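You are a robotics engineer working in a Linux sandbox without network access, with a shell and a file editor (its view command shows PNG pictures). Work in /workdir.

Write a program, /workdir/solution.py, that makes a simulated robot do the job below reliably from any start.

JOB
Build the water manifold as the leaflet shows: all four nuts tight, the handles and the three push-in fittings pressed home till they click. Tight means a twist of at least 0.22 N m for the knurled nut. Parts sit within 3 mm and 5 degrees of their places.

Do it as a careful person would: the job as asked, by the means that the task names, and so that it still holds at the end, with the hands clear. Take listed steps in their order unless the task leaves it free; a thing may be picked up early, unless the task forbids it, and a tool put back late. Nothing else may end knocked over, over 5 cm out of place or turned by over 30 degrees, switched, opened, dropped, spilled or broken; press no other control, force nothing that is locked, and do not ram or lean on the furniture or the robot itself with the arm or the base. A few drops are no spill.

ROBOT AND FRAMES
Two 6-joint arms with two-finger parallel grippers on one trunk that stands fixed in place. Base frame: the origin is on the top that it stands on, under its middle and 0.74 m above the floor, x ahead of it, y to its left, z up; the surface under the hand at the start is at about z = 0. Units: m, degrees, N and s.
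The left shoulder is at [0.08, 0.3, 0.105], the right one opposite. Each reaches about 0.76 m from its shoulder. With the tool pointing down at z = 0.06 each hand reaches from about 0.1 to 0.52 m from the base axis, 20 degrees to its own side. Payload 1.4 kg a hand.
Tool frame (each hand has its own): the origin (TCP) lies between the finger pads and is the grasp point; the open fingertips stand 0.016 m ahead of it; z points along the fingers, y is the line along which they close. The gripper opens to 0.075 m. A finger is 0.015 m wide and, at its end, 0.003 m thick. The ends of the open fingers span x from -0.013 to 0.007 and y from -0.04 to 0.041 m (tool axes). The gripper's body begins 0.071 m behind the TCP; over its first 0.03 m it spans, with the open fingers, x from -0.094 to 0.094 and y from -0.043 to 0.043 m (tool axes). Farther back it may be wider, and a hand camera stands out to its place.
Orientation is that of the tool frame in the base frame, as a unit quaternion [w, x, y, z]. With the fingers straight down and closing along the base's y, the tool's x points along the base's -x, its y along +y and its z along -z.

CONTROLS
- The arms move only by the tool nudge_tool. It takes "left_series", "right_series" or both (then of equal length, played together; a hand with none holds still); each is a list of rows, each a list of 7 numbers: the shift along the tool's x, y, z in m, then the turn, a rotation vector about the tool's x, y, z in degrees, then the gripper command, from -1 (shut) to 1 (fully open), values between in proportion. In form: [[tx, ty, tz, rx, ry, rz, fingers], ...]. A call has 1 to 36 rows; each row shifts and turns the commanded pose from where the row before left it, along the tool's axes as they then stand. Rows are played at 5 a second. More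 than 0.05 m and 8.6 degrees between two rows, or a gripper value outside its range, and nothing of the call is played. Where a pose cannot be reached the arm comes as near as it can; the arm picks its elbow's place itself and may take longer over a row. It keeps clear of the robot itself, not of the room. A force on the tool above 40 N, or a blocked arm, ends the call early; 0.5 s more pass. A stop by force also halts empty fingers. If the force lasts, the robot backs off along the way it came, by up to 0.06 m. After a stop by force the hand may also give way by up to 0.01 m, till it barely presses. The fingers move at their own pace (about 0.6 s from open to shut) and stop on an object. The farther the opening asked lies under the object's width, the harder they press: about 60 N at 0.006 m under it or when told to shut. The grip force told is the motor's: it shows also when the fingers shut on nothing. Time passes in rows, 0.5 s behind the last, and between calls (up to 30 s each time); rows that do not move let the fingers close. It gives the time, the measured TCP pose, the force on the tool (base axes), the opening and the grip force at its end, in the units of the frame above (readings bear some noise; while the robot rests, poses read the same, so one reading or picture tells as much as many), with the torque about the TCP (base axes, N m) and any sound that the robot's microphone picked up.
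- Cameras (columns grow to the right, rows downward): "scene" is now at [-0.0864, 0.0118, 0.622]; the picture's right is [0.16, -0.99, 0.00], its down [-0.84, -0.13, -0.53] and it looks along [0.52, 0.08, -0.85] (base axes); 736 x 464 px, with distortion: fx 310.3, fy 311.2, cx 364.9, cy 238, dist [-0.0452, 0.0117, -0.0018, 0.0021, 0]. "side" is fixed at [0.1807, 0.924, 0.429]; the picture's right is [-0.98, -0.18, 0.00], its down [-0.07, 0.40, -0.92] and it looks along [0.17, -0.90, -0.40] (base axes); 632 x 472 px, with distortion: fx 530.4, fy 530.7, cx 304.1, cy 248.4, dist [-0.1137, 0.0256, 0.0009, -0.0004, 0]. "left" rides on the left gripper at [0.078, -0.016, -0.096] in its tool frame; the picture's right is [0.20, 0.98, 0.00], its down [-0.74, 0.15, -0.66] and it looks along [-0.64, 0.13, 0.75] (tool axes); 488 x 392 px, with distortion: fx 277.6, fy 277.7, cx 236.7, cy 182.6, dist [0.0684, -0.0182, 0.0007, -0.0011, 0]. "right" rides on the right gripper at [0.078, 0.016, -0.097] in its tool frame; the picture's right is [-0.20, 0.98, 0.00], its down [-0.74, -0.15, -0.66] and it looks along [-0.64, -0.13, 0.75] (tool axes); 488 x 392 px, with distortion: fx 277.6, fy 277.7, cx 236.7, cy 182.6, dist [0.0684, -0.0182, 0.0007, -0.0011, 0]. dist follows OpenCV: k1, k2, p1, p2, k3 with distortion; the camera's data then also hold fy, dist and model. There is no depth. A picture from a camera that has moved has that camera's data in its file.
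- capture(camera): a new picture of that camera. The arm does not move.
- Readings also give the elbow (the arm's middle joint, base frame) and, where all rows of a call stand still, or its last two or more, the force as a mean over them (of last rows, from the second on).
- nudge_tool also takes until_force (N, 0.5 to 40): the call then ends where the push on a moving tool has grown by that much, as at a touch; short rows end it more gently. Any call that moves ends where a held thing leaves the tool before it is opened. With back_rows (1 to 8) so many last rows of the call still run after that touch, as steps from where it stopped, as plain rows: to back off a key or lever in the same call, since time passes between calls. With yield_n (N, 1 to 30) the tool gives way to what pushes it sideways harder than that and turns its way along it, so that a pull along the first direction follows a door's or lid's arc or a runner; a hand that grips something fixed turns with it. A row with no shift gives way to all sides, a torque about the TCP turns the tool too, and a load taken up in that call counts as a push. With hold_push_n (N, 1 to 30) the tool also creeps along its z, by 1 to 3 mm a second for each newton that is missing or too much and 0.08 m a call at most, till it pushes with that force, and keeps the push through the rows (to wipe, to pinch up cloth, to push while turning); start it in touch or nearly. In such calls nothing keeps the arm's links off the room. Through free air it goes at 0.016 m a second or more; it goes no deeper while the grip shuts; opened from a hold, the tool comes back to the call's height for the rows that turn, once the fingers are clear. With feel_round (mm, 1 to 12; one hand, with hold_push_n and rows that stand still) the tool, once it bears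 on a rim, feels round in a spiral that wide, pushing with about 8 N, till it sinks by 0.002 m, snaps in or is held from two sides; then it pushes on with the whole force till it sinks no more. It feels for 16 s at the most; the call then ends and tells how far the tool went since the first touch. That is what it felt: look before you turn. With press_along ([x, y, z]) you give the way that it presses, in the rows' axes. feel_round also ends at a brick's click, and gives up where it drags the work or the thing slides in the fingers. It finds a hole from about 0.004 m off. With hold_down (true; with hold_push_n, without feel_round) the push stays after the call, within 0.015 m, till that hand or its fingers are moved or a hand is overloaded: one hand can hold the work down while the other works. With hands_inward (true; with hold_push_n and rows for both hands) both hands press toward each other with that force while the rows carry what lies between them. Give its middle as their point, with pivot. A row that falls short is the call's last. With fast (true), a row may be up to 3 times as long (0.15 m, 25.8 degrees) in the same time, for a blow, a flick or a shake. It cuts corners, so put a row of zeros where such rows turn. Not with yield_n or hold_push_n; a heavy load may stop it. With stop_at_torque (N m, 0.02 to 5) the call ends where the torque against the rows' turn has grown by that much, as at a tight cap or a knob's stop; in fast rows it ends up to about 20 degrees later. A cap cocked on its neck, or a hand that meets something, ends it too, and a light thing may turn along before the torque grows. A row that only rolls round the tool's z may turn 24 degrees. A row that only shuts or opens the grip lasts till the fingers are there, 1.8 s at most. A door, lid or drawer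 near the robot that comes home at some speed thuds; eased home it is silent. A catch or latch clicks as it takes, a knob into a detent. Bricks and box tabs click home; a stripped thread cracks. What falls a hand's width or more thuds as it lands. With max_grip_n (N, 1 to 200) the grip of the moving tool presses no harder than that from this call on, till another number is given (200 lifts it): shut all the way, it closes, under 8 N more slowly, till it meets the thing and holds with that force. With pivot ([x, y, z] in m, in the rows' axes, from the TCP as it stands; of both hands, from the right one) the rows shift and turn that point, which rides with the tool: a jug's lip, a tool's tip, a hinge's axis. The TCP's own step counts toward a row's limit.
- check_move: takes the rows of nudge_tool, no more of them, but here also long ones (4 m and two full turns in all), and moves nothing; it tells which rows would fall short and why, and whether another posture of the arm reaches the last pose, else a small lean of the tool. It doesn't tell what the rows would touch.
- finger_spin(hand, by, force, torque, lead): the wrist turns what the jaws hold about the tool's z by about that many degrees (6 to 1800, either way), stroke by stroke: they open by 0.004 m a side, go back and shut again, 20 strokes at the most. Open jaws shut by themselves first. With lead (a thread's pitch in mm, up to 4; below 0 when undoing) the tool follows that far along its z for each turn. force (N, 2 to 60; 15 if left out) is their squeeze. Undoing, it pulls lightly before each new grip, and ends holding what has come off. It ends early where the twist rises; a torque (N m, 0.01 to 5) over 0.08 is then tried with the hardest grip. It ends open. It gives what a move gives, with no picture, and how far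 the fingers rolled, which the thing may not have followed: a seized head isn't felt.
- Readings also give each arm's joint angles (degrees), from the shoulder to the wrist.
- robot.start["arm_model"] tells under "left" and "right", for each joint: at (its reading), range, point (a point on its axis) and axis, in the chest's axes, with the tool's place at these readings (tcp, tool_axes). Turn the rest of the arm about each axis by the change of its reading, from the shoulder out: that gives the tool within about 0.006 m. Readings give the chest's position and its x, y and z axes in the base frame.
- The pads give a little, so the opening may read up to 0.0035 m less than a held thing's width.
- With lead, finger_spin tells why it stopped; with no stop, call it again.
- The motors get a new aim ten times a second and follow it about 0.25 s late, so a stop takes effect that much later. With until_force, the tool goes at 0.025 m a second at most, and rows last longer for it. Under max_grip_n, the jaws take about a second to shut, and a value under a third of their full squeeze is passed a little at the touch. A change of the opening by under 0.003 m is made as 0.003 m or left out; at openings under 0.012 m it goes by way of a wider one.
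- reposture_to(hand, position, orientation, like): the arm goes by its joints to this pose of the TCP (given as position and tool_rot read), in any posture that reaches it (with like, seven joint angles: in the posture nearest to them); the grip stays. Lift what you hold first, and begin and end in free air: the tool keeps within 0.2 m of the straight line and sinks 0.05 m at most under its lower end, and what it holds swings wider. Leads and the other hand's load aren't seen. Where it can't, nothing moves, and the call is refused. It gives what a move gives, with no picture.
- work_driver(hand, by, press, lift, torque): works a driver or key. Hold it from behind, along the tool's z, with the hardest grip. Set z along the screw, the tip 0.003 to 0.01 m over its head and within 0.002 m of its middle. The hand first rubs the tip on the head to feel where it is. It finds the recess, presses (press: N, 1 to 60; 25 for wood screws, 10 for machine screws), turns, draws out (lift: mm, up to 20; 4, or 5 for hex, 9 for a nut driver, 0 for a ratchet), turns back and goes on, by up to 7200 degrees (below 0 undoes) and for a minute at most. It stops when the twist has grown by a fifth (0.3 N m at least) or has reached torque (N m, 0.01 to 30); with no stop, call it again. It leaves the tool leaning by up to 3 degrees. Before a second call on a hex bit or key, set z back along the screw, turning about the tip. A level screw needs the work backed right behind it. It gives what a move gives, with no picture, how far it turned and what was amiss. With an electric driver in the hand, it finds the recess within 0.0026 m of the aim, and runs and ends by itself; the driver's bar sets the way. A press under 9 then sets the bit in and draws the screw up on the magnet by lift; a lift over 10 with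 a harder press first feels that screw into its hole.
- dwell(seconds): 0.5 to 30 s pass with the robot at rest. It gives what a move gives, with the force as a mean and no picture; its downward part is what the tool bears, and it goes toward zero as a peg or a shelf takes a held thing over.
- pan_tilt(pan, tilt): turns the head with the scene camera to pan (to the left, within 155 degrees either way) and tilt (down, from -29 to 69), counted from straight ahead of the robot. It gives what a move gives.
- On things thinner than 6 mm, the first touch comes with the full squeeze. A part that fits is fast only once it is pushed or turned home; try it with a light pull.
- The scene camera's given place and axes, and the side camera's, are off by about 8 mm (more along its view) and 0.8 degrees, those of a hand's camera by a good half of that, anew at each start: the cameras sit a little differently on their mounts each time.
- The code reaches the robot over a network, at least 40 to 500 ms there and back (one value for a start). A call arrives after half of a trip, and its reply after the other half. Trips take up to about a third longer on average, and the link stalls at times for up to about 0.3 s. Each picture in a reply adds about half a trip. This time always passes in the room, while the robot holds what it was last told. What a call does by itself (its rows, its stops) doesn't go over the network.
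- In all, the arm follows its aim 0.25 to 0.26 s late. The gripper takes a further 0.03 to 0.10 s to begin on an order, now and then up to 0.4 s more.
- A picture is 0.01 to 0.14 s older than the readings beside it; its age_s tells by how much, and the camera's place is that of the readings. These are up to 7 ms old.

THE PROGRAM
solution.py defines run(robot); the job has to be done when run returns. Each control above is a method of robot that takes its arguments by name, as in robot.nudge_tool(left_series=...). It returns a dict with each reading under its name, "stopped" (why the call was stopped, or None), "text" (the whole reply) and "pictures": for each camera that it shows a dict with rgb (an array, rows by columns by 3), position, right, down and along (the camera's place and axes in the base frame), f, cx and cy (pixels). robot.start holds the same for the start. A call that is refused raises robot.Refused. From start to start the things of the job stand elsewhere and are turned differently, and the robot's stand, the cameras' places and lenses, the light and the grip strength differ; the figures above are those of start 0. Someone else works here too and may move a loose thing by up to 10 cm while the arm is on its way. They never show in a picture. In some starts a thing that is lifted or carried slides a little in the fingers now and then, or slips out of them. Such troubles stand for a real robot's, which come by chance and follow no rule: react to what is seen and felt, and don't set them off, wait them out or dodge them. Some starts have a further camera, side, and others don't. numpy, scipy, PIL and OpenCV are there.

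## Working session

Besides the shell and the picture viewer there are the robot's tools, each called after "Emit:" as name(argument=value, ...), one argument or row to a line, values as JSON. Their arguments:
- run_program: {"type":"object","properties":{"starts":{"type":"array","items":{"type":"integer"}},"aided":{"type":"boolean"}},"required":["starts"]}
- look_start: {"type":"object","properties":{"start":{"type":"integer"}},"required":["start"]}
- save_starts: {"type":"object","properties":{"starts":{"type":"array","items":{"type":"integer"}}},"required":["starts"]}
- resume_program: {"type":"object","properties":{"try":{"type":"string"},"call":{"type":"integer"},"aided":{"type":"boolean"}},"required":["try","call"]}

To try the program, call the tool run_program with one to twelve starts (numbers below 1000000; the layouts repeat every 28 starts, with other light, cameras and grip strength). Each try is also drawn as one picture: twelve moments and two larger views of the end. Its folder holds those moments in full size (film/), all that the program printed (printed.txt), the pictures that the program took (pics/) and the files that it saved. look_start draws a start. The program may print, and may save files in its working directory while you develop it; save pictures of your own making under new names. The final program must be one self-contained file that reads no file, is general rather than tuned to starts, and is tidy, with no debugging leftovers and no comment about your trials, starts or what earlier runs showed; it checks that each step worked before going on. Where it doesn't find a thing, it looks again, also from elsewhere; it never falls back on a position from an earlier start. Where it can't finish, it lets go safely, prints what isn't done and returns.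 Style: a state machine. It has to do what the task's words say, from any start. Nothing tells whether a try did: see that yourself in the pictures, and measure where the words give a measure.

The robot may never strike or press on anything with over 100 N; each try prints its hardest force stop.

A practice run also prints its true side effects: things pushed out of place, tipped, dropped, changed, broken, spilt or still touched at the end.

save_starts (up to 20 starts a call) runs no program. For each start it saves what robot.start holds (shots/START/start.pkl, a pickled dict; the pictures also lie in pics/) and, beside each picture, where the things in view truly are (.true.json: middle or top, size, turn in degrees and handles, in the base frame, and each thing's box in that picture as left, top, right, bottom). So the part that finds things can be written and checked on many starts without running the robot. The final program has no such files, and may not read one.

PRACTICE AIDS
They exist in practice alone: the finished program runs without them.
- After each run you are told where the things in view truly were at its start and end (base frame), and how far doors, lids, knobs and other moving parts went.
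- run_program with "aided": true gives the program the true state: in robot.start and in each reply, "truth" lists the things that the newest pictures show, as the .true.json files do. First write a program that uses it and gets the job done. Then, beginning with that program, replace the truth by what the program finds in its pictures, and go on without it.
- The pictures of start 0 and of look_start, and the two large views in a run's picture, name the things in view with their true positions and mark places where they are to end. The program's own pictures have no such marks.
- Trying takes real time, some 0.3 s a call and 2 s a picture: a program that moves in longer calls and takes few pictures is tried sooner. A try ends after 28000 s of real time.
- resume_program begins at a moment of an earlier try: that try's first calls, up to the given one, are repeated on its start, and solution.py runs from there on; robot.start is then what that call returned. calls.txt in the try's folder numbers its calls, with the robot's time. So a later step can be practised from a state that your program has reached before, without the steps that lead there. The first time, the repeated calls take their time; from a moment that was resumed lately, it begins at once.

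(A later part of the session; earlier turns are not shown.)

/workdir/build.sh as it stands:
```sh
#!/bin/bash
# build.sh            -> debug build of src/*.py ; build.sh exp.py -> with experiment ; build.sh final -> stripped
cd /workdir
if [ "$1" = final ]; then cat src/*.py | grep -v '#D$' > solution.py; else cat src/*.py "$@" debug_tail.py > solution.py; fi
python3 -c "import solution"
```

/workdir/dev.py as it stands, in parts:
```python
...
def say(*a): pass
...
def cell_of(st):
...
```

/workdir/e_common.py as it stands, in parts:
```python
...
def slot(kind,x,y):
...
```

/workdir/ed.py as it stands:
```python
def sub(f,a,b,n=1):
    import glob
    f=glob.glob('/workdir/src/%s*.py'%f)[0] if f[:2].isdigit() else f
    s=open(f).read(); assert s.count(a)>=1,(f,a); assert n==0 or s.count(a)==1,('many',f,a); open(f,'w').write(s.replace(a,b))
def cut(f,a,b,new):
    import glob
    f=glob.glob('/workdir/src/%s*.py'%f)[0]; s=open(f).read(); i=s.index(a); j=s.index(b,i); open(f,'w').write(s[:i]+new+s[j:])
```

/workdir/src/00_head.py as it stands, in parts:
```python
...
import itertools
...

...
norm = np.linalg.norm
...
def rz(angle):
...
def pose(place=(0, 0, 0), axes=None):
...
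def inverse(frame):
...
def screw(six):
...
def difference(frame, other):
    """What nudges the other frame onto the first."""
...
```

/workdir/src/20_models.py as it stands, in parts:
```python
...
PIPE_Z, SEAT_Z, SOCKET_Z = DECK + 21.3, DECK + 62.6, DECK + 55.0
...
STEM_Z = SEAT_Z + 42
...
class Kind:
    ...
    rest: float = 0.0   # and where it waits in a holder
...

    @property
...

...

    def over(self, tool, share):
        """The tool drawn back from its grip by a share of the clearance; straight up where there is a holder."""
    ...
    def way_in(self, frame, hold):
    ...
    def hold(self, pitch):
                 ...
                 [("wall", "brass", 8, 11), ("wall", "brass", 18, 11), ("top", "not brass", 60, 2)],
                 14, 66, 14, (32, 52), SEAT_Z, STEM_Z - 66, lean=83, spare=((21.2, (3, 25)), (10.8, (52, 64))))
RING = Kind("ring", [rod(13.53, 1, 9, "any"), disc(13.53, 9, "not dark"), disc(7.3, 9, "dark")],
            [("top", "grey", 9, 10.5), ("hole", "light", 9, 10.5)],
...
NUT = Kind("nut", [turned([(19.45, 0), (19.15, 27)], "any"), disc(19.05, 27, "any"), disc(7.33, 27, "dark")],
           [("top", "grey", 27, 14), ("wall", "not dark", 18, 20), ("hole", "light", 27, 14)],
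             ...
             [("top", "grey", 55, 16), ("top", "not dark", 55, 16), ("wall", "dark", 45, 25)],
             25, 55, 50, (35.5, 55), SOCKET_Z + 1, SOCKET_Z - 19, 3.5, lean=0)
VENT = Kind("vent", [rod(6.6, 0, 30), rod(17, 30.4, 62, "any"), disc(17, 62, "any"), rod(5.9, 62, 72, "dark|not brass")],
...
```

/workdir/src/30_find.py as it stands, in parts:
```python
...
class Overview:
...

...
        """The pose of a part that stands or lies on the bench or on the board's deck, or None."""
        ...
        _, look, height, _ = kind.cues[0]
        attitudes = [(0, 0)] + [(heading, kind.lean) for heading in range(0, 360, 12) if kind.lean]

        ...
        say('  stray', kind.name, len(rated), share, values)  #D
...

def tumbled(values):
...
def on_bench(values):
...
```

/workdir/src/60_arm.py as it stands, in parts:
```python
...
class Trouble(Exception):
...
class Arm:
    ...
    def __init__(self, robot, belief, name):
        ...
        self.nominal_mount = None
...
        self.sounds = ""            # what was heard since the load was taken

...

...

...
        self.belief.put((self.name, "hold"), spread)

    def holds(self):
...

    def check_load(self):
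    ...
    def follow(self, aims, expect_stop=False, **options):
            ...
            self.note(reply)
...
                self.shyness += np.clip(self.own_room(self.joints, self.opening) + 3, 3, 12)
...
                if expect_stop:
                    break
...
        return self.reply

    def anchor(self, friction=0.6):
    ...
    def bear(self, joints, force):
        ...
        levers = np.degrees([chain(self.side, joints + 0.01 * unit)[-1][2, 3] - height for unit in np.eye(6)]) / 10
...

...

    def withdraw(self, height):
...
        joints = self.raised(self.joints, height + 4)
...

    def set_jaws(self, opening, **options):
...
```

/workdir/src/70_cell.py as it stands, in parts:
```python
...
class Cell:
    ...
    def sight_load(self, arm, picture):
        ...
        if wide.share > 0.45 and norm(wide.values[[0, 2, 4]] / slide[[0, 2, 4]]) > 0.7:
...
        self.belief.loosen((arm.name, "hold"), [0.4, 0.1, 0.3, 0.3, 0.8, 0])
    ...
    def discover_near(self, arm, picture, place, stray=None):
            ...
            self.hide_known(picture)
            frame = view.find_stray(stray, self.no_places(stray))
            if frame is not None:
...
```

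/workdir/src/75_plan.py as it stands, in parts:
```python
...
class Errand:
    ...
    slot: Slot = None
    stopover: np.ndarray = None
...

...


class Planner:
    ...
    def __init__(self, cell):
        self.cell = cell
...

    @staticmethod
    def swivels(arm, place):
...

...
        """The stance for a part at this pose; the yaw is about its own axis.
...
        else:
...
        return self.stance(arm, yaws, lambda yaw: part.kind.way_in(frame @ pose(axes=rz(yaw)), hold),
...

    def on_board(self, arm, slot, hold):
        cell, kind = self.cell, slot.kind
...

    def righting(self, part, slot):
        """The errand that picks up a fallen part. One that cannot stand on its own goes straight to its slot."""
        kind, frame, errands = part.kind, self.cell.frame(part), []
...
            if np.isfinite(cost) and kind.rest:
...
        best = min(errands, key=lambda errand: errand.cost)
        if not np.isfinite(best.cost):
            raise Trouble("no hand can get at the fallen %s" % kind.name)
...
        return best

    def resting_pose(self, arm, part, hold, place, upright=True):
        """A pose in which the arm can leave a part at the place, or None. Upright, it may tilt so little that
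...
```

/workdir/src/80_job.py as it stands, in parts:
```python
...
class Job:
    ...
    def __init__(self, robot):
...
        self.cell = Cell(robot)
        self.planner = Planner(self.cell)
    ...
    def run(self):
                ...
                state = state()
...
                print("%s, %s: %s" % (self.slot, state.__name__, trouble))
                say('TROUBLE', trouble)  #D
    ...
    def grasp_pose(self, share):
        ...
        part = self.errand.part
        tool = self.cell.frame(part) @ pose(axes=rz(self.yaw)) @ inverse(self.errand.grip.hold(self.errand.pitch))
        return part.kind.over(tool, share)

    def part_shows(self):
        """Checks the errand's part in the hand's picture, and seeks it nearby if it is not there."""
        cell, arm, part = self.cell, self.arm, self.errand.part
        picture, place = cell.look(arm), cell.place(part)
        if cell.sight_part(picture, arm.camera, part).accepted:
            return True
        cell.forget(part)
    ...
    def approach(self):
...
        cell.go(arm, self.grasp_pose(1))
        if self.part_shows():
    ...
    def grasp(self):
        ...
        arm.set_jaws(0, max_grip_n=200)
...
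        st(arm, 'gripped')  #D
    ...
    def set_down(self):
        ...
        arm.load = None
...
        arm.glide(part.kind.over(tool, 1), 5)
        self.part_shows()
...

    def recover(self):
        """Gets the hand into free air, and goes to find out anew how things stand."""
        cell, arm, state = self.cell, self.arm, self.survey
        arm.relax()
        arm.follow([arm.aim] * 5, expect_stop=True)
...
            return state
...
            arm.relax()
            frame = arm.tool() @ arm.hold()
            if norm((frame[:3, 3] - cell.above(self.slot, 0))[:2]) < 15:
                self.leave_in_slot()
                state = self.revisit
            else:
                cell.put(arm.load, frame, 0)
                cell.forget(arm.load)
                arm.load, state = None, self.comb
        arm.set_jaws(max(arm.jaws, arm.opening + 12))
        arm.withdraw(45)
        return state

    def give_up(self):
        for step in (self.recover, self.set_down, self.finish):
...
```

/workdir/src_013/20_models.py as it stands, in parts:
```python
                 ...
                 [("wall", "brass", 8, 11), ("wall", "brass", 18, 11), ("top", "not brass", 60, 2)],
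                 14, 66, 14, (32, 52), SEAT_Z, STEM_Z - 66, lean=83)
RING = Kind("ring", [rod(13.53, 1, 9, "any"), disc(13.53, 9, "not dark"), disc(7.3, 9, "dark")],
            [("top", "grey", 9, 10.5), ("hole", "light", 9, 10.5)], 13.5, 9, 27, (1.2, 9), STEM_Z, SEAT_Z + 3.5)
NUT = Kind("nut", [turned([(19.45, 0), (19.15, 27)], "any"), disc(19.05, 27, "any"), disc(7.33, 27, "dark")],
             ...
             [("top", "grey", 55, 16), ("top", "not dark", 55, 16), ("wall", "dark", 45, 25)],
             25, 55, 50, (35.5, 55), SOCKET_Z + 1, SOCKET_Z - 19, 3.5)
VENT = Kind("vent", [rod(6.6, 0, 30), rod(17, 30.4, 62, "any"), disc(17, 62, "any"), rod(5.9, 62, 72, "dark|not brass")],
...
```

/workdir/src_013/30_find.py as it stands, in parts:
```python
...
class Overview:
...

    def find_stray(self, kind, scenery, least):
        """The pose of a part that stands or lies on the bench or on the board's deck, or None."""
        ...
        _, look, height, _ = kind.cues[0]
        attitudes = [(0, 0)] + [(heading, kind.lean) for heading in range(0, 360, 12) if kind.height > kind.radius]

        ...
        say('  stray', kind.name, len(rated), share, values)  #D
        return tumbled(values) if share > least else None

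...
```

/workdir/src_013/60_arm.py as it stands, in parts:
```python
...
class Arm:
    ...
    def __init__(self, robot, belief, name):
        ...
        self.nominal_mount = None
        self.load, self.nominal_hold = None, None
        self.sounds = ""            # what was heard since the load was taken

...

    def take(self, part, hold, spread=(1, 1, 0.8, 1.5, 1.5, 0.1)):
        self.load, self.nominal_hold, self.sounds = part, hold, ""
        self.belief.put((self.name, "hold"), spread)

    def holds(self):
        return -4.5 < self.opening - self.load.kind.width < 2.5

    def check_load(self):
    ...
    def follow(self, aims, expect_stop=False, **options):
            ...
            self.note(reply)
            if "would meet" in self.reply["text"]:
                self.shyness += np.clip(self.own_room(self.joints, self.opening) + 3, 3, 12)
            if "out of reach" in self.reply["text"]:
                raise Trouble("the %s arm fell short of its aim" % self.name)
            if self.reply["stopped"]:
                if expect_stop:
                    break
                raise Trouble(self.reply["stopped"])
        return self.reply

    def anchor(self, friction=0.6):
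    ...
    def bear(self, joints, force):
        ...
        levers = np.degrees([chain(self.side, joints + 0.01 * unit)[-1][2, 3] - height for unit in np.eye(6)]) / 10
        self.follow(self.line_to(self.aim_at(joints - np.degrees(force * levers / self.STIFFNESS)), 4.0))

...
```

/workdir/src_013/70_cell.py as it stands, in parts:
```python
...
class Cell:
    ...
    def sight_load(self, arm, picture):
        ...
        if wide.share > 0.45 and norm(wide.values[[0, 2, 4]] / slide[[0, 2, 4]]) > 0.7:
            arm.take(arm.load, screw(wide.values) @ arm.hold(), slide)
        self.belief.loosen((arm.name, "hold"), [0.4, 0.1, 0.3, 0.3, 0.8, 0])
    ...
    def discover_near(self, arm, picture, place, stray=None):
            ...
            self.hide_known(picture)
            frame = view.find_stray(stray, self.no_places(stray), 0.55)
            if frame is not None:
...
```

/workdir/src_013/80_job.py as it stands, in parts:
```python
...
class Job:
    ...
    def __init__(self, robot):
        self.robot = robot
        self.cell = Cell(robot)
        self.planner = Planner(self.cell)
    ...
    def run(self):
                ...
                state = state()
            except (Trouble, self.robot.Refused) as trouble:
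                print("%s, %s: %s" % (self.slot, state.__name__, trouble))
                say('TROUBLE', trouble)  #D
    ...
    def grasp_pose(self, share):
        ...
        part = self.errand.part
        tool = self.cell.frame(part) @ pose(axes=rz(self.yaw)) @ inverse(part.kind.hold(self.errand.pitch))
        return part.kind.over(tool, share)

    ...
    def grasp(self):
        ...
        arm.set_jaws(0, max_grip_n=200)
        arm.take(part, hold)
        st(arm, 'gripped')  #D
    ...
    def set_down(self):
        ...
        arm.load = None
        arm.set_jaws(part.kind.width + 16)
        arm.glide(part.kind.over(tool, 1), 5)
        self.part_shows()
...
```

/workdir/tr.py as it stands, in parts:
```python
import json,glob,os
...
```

```bash
cd /workdir && cp -r src src_013 && cat > t.py <<'EOF'
from ed import *
sub('00','from dataclasses import dataclass','from dataclasses import dataclass, replace')
sub('20','''    lean: float = 90.0  # the tilt of its axis when it lies on its side
''','''    lean: float = 90.0  # the tilt of its axis when it lies on its side; 0 if it is not sought so
    spare: tuple = ()   # further widths and bands by which it can be taken when it lies
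''')
sub('20','''    def over(self, tool, share):''','''    def grips(self):
        """The kind with each of its widths and bands."""
        return [self] + [replace(self, width=width, band=band) for width, band in self.spare]

    def over(self, tool, share):''')
sub('20','SEAT_Z, STEM_Z - 66, lean=83)','SEAT_Z, STEM_Z - 66, lean=83, spare=((21.2, (3, 25)), (10.8, (52, 64))))')
sub('20','''10.5)], 13.5, 9, 27, (1.2, 9), STEM_Z, SEAT_Z + 3.5)''','''10.5)],
            13.5, 9, 27, (1.2, 9), STEM_Z, SEAT_Z + 3.5, lean=0)''')
sub('20','SOCKET_Z - 19, 3.5)','SOCKET_Z - 19, 3.5, lean=0)')
sub('30','def find_stray(self, kind, scenery, least):','def find_stray(self, kind, scenery):')
sub('30','if kind.height > kind.radius]','if kind.lean]')
sub('30','return tumbled(values) if share > least else None','return tumbled(values) if share > (0.62 if look == "grey" else 0.47) else None')
sub('70','self.no_places(stray), 0.55)','self.no_places(stray))')
# arm
sub('60','''        self.load, self.nominal_hold = None, None
''','''        self.load, self.load_width, self.nominal_hold = None, None, None
''')
sub('60','''    def take(self, part, hold, spread=(1, 1, 0.8, 1.5, 1.5, 0.1)):
        self.load, self.nominal_hold, self.sounds = part, hold, ""
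        self.belief.put((self.name, "hold"), spread)

    def holds(self):
        return -4.5 < self.opening - self.load.kind.width < 2.5
''','''    def take(self, part, width, hold):
        self.load, self.load_width, self.sounds = part, width, ""
        self.expect_hold(hold, [1, 1, 0.8, 1.5, 1.5, 0.1])

    def expect_hold(self, hold, spread):
        self.nominal_hold = hold
        self.belief.put((self.name, "hold"), spread)

    def holds(self):
        return -4.5 < self.opening - self.load_width < 3.0
''')
sub('70','arm.take(arm.load, screw(wide.values) @ arm.hold(), slide)','arm.expect_hold(screw(wide.values) @ arm.hold(), slide)')
sub('60','''            if "would meet" in self.reply["text"]:
                self.shyness += np.clip(self.own_room(self.joints, self.opening) + 3, 3, 12)
            if "out of reach" in self.reply["text"]:
                raise Trouble("the %s arm fell short of its aim" % self.name)
            if self.reply["stopped"]:
                if expect_stop:
                    break
                raise Trouble(self.reply["stopped"])
        return self.reply
''','''            if "would meet" in reply["text"] and not expect_stop:
                self.shyness += np.clip(self.own_room(self.joints, self.opening) + 3, 3, 12)
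            short = "out of reach" in reply["text"] and norm(difference(self.reading(), aims[-1])) > 5
            if short or reply["stopped"]:
                if expect_stop:
                    break
                raise Trouble(reply["stopped"] or "the %s arm fell short of its aim" % self.name)
        return self.reply
''')
sub('60','''        self.follow(self.line_to(self.aim_at(joints - np.degrees(force * levers / self.STIFFNESS)), 4.0))''',
'''        aim = self.aim_at(joints - np.degrees(force * levers / self.STIFFNESS))
        self.follow(self.line_to(aim, 4.0), expect_stop=True)''')
sub('60','''    def withdraw(self, height):
        joints = self.raised(self.joints, height + 4)
        if joints is not None:
            self.follow(self.line_to(self.aim_at(joints), 5.0))
''','''    def withdraw(self, height):
        """Lifts the hand, and tells whether it came free."""
        joints = self.raised(self.joints, height + 4)
        aim = self.aim_at(self.joints if joints is None else joints)
        reply = self.follow(self.line_to(aim, 5.0), expect_stop=True)
        return "out of reach" in reply["text"] or norm(difference(self.reading(), aim)[:3]) < 22
''')
# planner
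sub('75','''    stopover: np.ndarray = None

''','''    stopover: np.ndarray = None
    grip: Kind = None           # the part's kind, with the width and band by which it is taken

    def __post_init__(self):
        self.grip = self.grip or self.part and self.part.kind

''')
sub('75','''        self.cell = cell

''','''        self.cell = cell
        self.tried = []         # how and where fallen parts have been reached for

''')
cut('75','    def on_bench(self','    def on_board(','''    def on_bench(self, arm, part, hold, frame, width=None):
        """The stance for a part at this pose; the yaw is about its own axis.
        Round one that lies, the fingers may brush what it has rolled against."""
        if frame[2, 2] > 0.75:
            yaws, opening = self.swivels(arm, frame[:3, 3]), part.kind.width + 16
        else:
            yaws, opening = [(abs(roll) / 10, 180 * (hold[0, 2] > 0) + roll) for roll in (0, 9, -9, 18, -18)], width
        return self.stance(arm, yaws, lambda yaw: part.kind.way_in(frame @ pose(axes=rz(yaw)), hold),
                           opening, self.cell.obstacles([part]))

''')
cut('75','    def righting(self','    def resting_pose(','''    def righting(self, part, slot):
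        """The errand that picks up a fallen part. One that cannot stand on its own goes straight to its slot."""
        kind, frame, errands = part.kind, self.cell.frame(part), []
        pitches = self.RIGHTING_PITCHES + self.CROSSWISE_PITCHES
        tried = [way for way, place in self.tried if norm(place - frame[:3, 3]) < 8]
        for arm, grip, pitch in itertools.product(self.cell.arms, kind.grips(), pitches):
            cost = 2 * self.on_bench(arm, part, grip.hold(pitch), frame, grip.width)[0]
            if np.isfinite(cost) and kind.rest:
                cost += min(self.on_board(arm, slot, grip.hold(pitch))[0], self.DETOUR_COST)
            cost += (min(pitches.index(pitch) / 4, 1.5) + 4.5 * (pitch in self.CROSSWISE_PITCHES) if grip is kind
                     else 8 + abs(abs(pitch) - 85) / 10)
            cost += 10 * tried.count((pitch, grip.width))
            errands.append(Errand(cost, arm, pitch, part, slot, None if kind.rest else frame[:3, 3], grip))
        best = min(errands, key=lambda errand: errand.cost)
        if not np.isfinite(best.cost):
            raise Trouble("no hand can get at the fallen %s" % kind.name)
        self.tried.append(((best.pitch, best.grip.width), frame[:3, 3]))
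        return best

''')
# job
sub('80','inverse(part.kind.hold(self.errand.pitch))\n        return part.kind.over','inverse(self.errand.grip.hold(self.errand.pitch))\n        return part.kind.over')
sub('80','''        cell, arm, part = self.cell, self.arm, self.errand.part
        _, self.yaw = self.planner.on_bench(arm, part, part.kind.hold(self.errand.pitch), cell.frame(part))
        arm.jaws = part.kind.width + 16
''','''        cell, arm, part, grip = self.cell, self.arm, self.errand.part, self.errand.grip
        _, self.yaw = self.planner.on_bench(arm, part, grip.hold(self.errand.pitch), cell.frame(part), grip.width)
        arm.jaws = grip.width + (10 if part.fallen else 16)
''')
sub('80','arm.take(part, hold)','arm.take(part, self.errand.grip.width, hold)')
sub('80','''        arm.set_jaws(part.kind.width + 16)
        arm.glide(part.kind.over(tool, 1), 5)''','''        arm.set_jaws(arm.load_width + 16)
        arm.glide(part.kind.over(tool, 1), 5)''')
cut('80','    def recover(self','    def give_up(','''    def recover(self):
        """Gets the hand into free air, and goes to find out anew how things stand."""
        cell, arm, state = self.cell, self.arm, self.survey
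        arm.relax()
        arm.follow([arm.aim] * 5, expect_stop=True)
        if arm.load and arm.holds() and "snap" not in arm.sounds and arm.withdraw(45) and arm.holds():
            return state
        if arm.load:
            arm.relax()
            frame = arm.tool() @ arm.hold()
            if norm((frame[:3, 3] - cell.above(self.slot, 0))[:2]) < 15:
                self.leave_in_slot()
                state = self.revisit
            else:
                cell.put(arm.load, frame, 0)
                cell.forget(arm.load)
                arm.load, state = None, self.comb
        arm.set_jaws(max(arm.jaws, arm.opening + 12))
        arm.withdraw(45)
        return state

''')
sub('80','''            except (Trouble, self.robot.Refused) as trouble:
                print("%s, %s''','''            except self.mishaps as trouble:
                if not isinstance(trouble, Trouble): say(_tb.format_exc())  #D
                print("%s, %s''')
sub('80','except (Trouble, self.robot.Refused) as trouble:','except self.mishaps as trouble:')
sub('80','''        self.robot = robot
        self.cell = Cell(robot)''','''        self.mishaps = (Trouble, robot.Refused, ArithmeticError, LookupError, TypeError, ValueError, cv2.error)
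        self.cell = Cell(robot)''')
EOF
python3 t.py && ./build.sh
cat > t.py <<'EOF'
from dev import *
for st,old,v in ((1,(390,-340),[435.5,-219.8,10,80.1,83.6]),(4,(411,-435),[411,-392.5,10.5,-34.6,82]),(19,(337,-378),[248.8,-276,12.5,-148,83]),(13,(299,-395),[253.9,-389,10.6,225,83.7])):
    c=cell_of(st); P=Planner(c); p=min(c.parts,key=lambda p:norm(c.place(p)[:2]-old)); c.put(p,tumbled(np.array(v)),2); a=c.arms[1]; ob=c.obstacles([p])
    print(st,p.kind.name,[(q.kind.name,c.place(q)[:2].round()) for q in c.parts if norm(c.place(q)-c.place(p))<100])
    for k in range(3):
        t=time.time()
        try:
            e=P.righting(p,c.slots[0]); print('  ',e.arm.name,round(e.cost,1),e.pitch,e.grip.width,P.on_bench(e.arm,p,e.grip.hold(e.pitch),c.frame(p),e.grip.width),round(time.time()-t,1))
        except Trouble as x: print('  ',x)
EOF
python3 t.py
```

```text
1 cartridge [('arrester', array([ 479., -245.])), ('gauge', array([ 473., -172.])), ('cartridge', array([ 436., -220.]))]
   no hand can get at the fallen cartridge
   no hand can get at the fallen cartridge
   no hand can get at the fallen cartridge
4 cartridge [('cartridge', array([ 372., -302.])), ('cartridge', array([ 411., -392.])), ('nut', array([ 321., -406.])), ('red handle', array([ 476., -405.]))]
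   right 11.5 97 21.2 (1.138227462870723, np.int64(0)) 0.3
   right 12.2 85 21.2 (2.112759661496014, np.int64(0)) 0.3
   right 18.4 73 21.2 (4.624607032034793, np.int64(18)) 0.3
19 cartridge [('cartridge', array([ 276., -337.])), ('cartridge', array([ 249., -276.]))]
   right 12.5 -88 14 (3.2477039869902633, np.int64(171)) 0.4
   right 15.7 -75 14 (4.848284126770799, np.int64(162)) 0.3
   right 16.4 -88 10.8 (4.072921952921056, np.int64(162)) 0.3
13 cartridge [('cartridge', array([ 323., -321.])), ('cartridge', array([ 254., -389.])), ('nut', array([ 231., -319.])), ('nut', array([ 202., -404.])), ('red handle', array([ 289., -468.]))]
   right 27.2 97 21.2 (9.000699231613979, np.int64(-18)) 0.5
   right 31.6 -75 21.2 (11.322465309437966, np.int64(162)) 0.4
   right 37.2 97 21.2 (9.000699231613979, np.int64(-18)) 0.5
```

```bash
cd /workdir && cat > t2.py <<'EOF'
from ed import *
sub('20','spare=((21.2, (3, 25)), (10.8, (52, 64))))','spare=((21.2, (-5, 25)),))')
sub('80','''        arm.take(part, self.errand.grip.width, hold)
''','''        width = self.errand.grip.width
        arm.take(part, np.clip(arm.opening + 1, width, 2 * part.kind.radius) if part.fallen else width, hold)
''')
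EOF
python3 t2.py && ./build.sh && python3 t.py && timeout 570 python3 dry.py 0 2 7 12 13 19 26 1 4 6 9 10 11 14 15 16 18 20 | cut -c1-220
```

```text
1 cartridge [('arrester', array([ 479., -245.])), ('gauge', array([ 473., -172.])), ('cartridge', array([ 436., -220.]))]
   no hand can get at the fallen cartridge
   no hand can get at the fallen cartridge
   no hand can get at the fallen cartridge
4 cartridge [('cartridge', array([ 372., -302.])), ('cartridge', array([ 411., -392.])), ('nut', array([ 321., -406.])), ('red handle', array([ 476., -405.]))]
   right 10.9 97 21.2 (0.866820428910439, np.int64(0)) 0.2
   right 11.3 85 21.2 (1.6601830187318036, np.int64(0)) 0.2
   right 16.6 73 21.2 (3.682884480016362, np.int64(0)) 0.2
19 cartridge [('cartridge', array([ 276., -337.])), ('cartridge', array([ 249., -276.]))]
   right 12.5 -88 14 (3.2477039869902633, np.int64(171)) 0.3
   right 15.7 -75 14 (4.848284126770799, np.int64(162)) 0.2
   right 22.5 -88 14 (3.2477039869902633, np.int64(171)) 0.2
13 cartridge [('cartridge', array([ 323., -321.])), ('cartridge', array([ 254., -389.])), ('nut', array([ 231., -319.])), ('nut', array([ 202., -404.])), ('red handle', array([ 289., -468.]))]
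   right 13.7 -88 21.2 (2.6879626290941037, np.int64(180)) 0.3
   right 15.4 -75 21.2 (3.2011058248468127, np.int64(180)) 0.3
   right 18.2 -62 21.2 (3.958821933719853, np.int64(171)) 0.3
0: t1446 n428 p117 cpu32 lack[] r10 r10 l10 l15 l10 r10 r10 r15 l10 r10 r10 l20 r10 r10 l10 l20 l35(8) r10 r10 right0110-110
2: t1357 n413 p117 cpu31 lack[] r10 r10 r10 r20 r10 r10 r10 r25(8) r10 r10 r15 r25(10) r15 r25 r10 r30(6) l15 r15 r20 right0110-110
7: t1504 n435 p117 cpu37 lack[] r10 l10 l10 r10 l10 r10 r15 l15(6) r10 l10 l15 r10 r10 r10 l-10F(9) r10 l10 r10 r10 right0110-110 left0110-110
12: t1367 n430 p127 cpu30 lack[] r10 r10 r20 r30(6) r10 r10 r10 r25(7) r10 r10 r20 r20 r35F(13) r10 r43F(15) r10 r10 r15 r15 r10 r25 right0110-110
13: t1471 n434 p117 cpu35 lack[] r10 l10 r10 l10 r10 r10 r10 l15 l10 l15 r10 r10 r10 r10 l10 l20 l10 r10 r10 right0110-110 left0110-110
19: t1602 n464 p127 cpu40 lack[] r10 r10 l10 l15 r10 r10 r10 l10 r10 l10 r10 l15 r25 r0F r10 l10 l-10F(11) r10 l10 r10 r10 right0110-110 left0110-110
26: t1422 n437 p127 cpu31 lack[] r10 r10 r10 r15 r10 r10 r30(9) r0F(6) r10 r10 r10 r10 r25(9) r30 r48F(29) r10 r25 r30(8) l20 r15 r25 right0110-110
1: t1507 n437 p117 cpu35 lack[] r10 r10 l10 l20 r10 r10 r10 l10 r10 l15 r10 l20 r10 r10 l15 l25 l10 r10 r10 right0110-110
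4: t1531 n443 p117 cpu36 lack[] l10 r10 r10 l15 r10 l10 l15 r10 r10 l10 r10 l20 r10 r10 l10 l20 l10 r10 r10 right0110-110 left0110-110
6: t1438 n427 p117 cpu36 lack[] l10 l15 r10 r10 r10 r10 r10 l10 r10 l10 l20 r10 r10 r10 l20 l10 l10 r10 r10 right0110-110 left0110-110
9: t1517 n440 p117 cpu36 lack[] l10 r10 l20 r10 r10 r10 l10 r15 r10 l15 r10 l20 r10 r10 l15 l25 l15 r10 r15 right0110-110
10: t1483 n436 p117 cpu35 lack[] r10 l10 r10 l15 l10 r10 r10 r10 l10 r10 r10 l20 r10 r15 l10 l20 l10 r10 r10 right0110-110
11: t1512 n439 p117 cpu33 lack[] l10 r10 r10 l20 l10 r10 r10 r15 r10 l10 r10 l20 r10 r10 l20 l10 l10 r10 r10 right0110-110
14: t1428 n423 p117 cpu33 lack[] r10 r10 l10 l20 r10 r10 l10 l20 l10 r10 r10 l20 r10 r10 l10 l20 l10 r10 r10 right0110-110 left0110-110
15: t1522 n443 p117 cpu34 lack[] l10 r10 r10 r15 l10 r10 l15 l20 r10 l10 r10 l20 r10 r10 l10 l20 l10 r10 r10 right0110-110 left0110-110
16: t1504 n434 p117 cpu35 lack[] l10 l15 r10 r10 r10 l10 r15 r10 r10 r10 l10 l20 r10 r10 l10 l20 l10 r10 r10 right0110-110
18: t1497 n438 p117 cpu40 lack[] r10 l15 l10 r10 r10 l10 r10 l20 l10 r10 l20 r10 r10 r10 l10 l20 l10 r10 r10 right0110-110
20: t1490 n437 p117 cpu39 lack[] l10 r10 r10 r15 r10 r15 l15 r20 r10 l15 r10 l20 r10 r10 l15 l25 l10 r10 r10 right0110-110
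```

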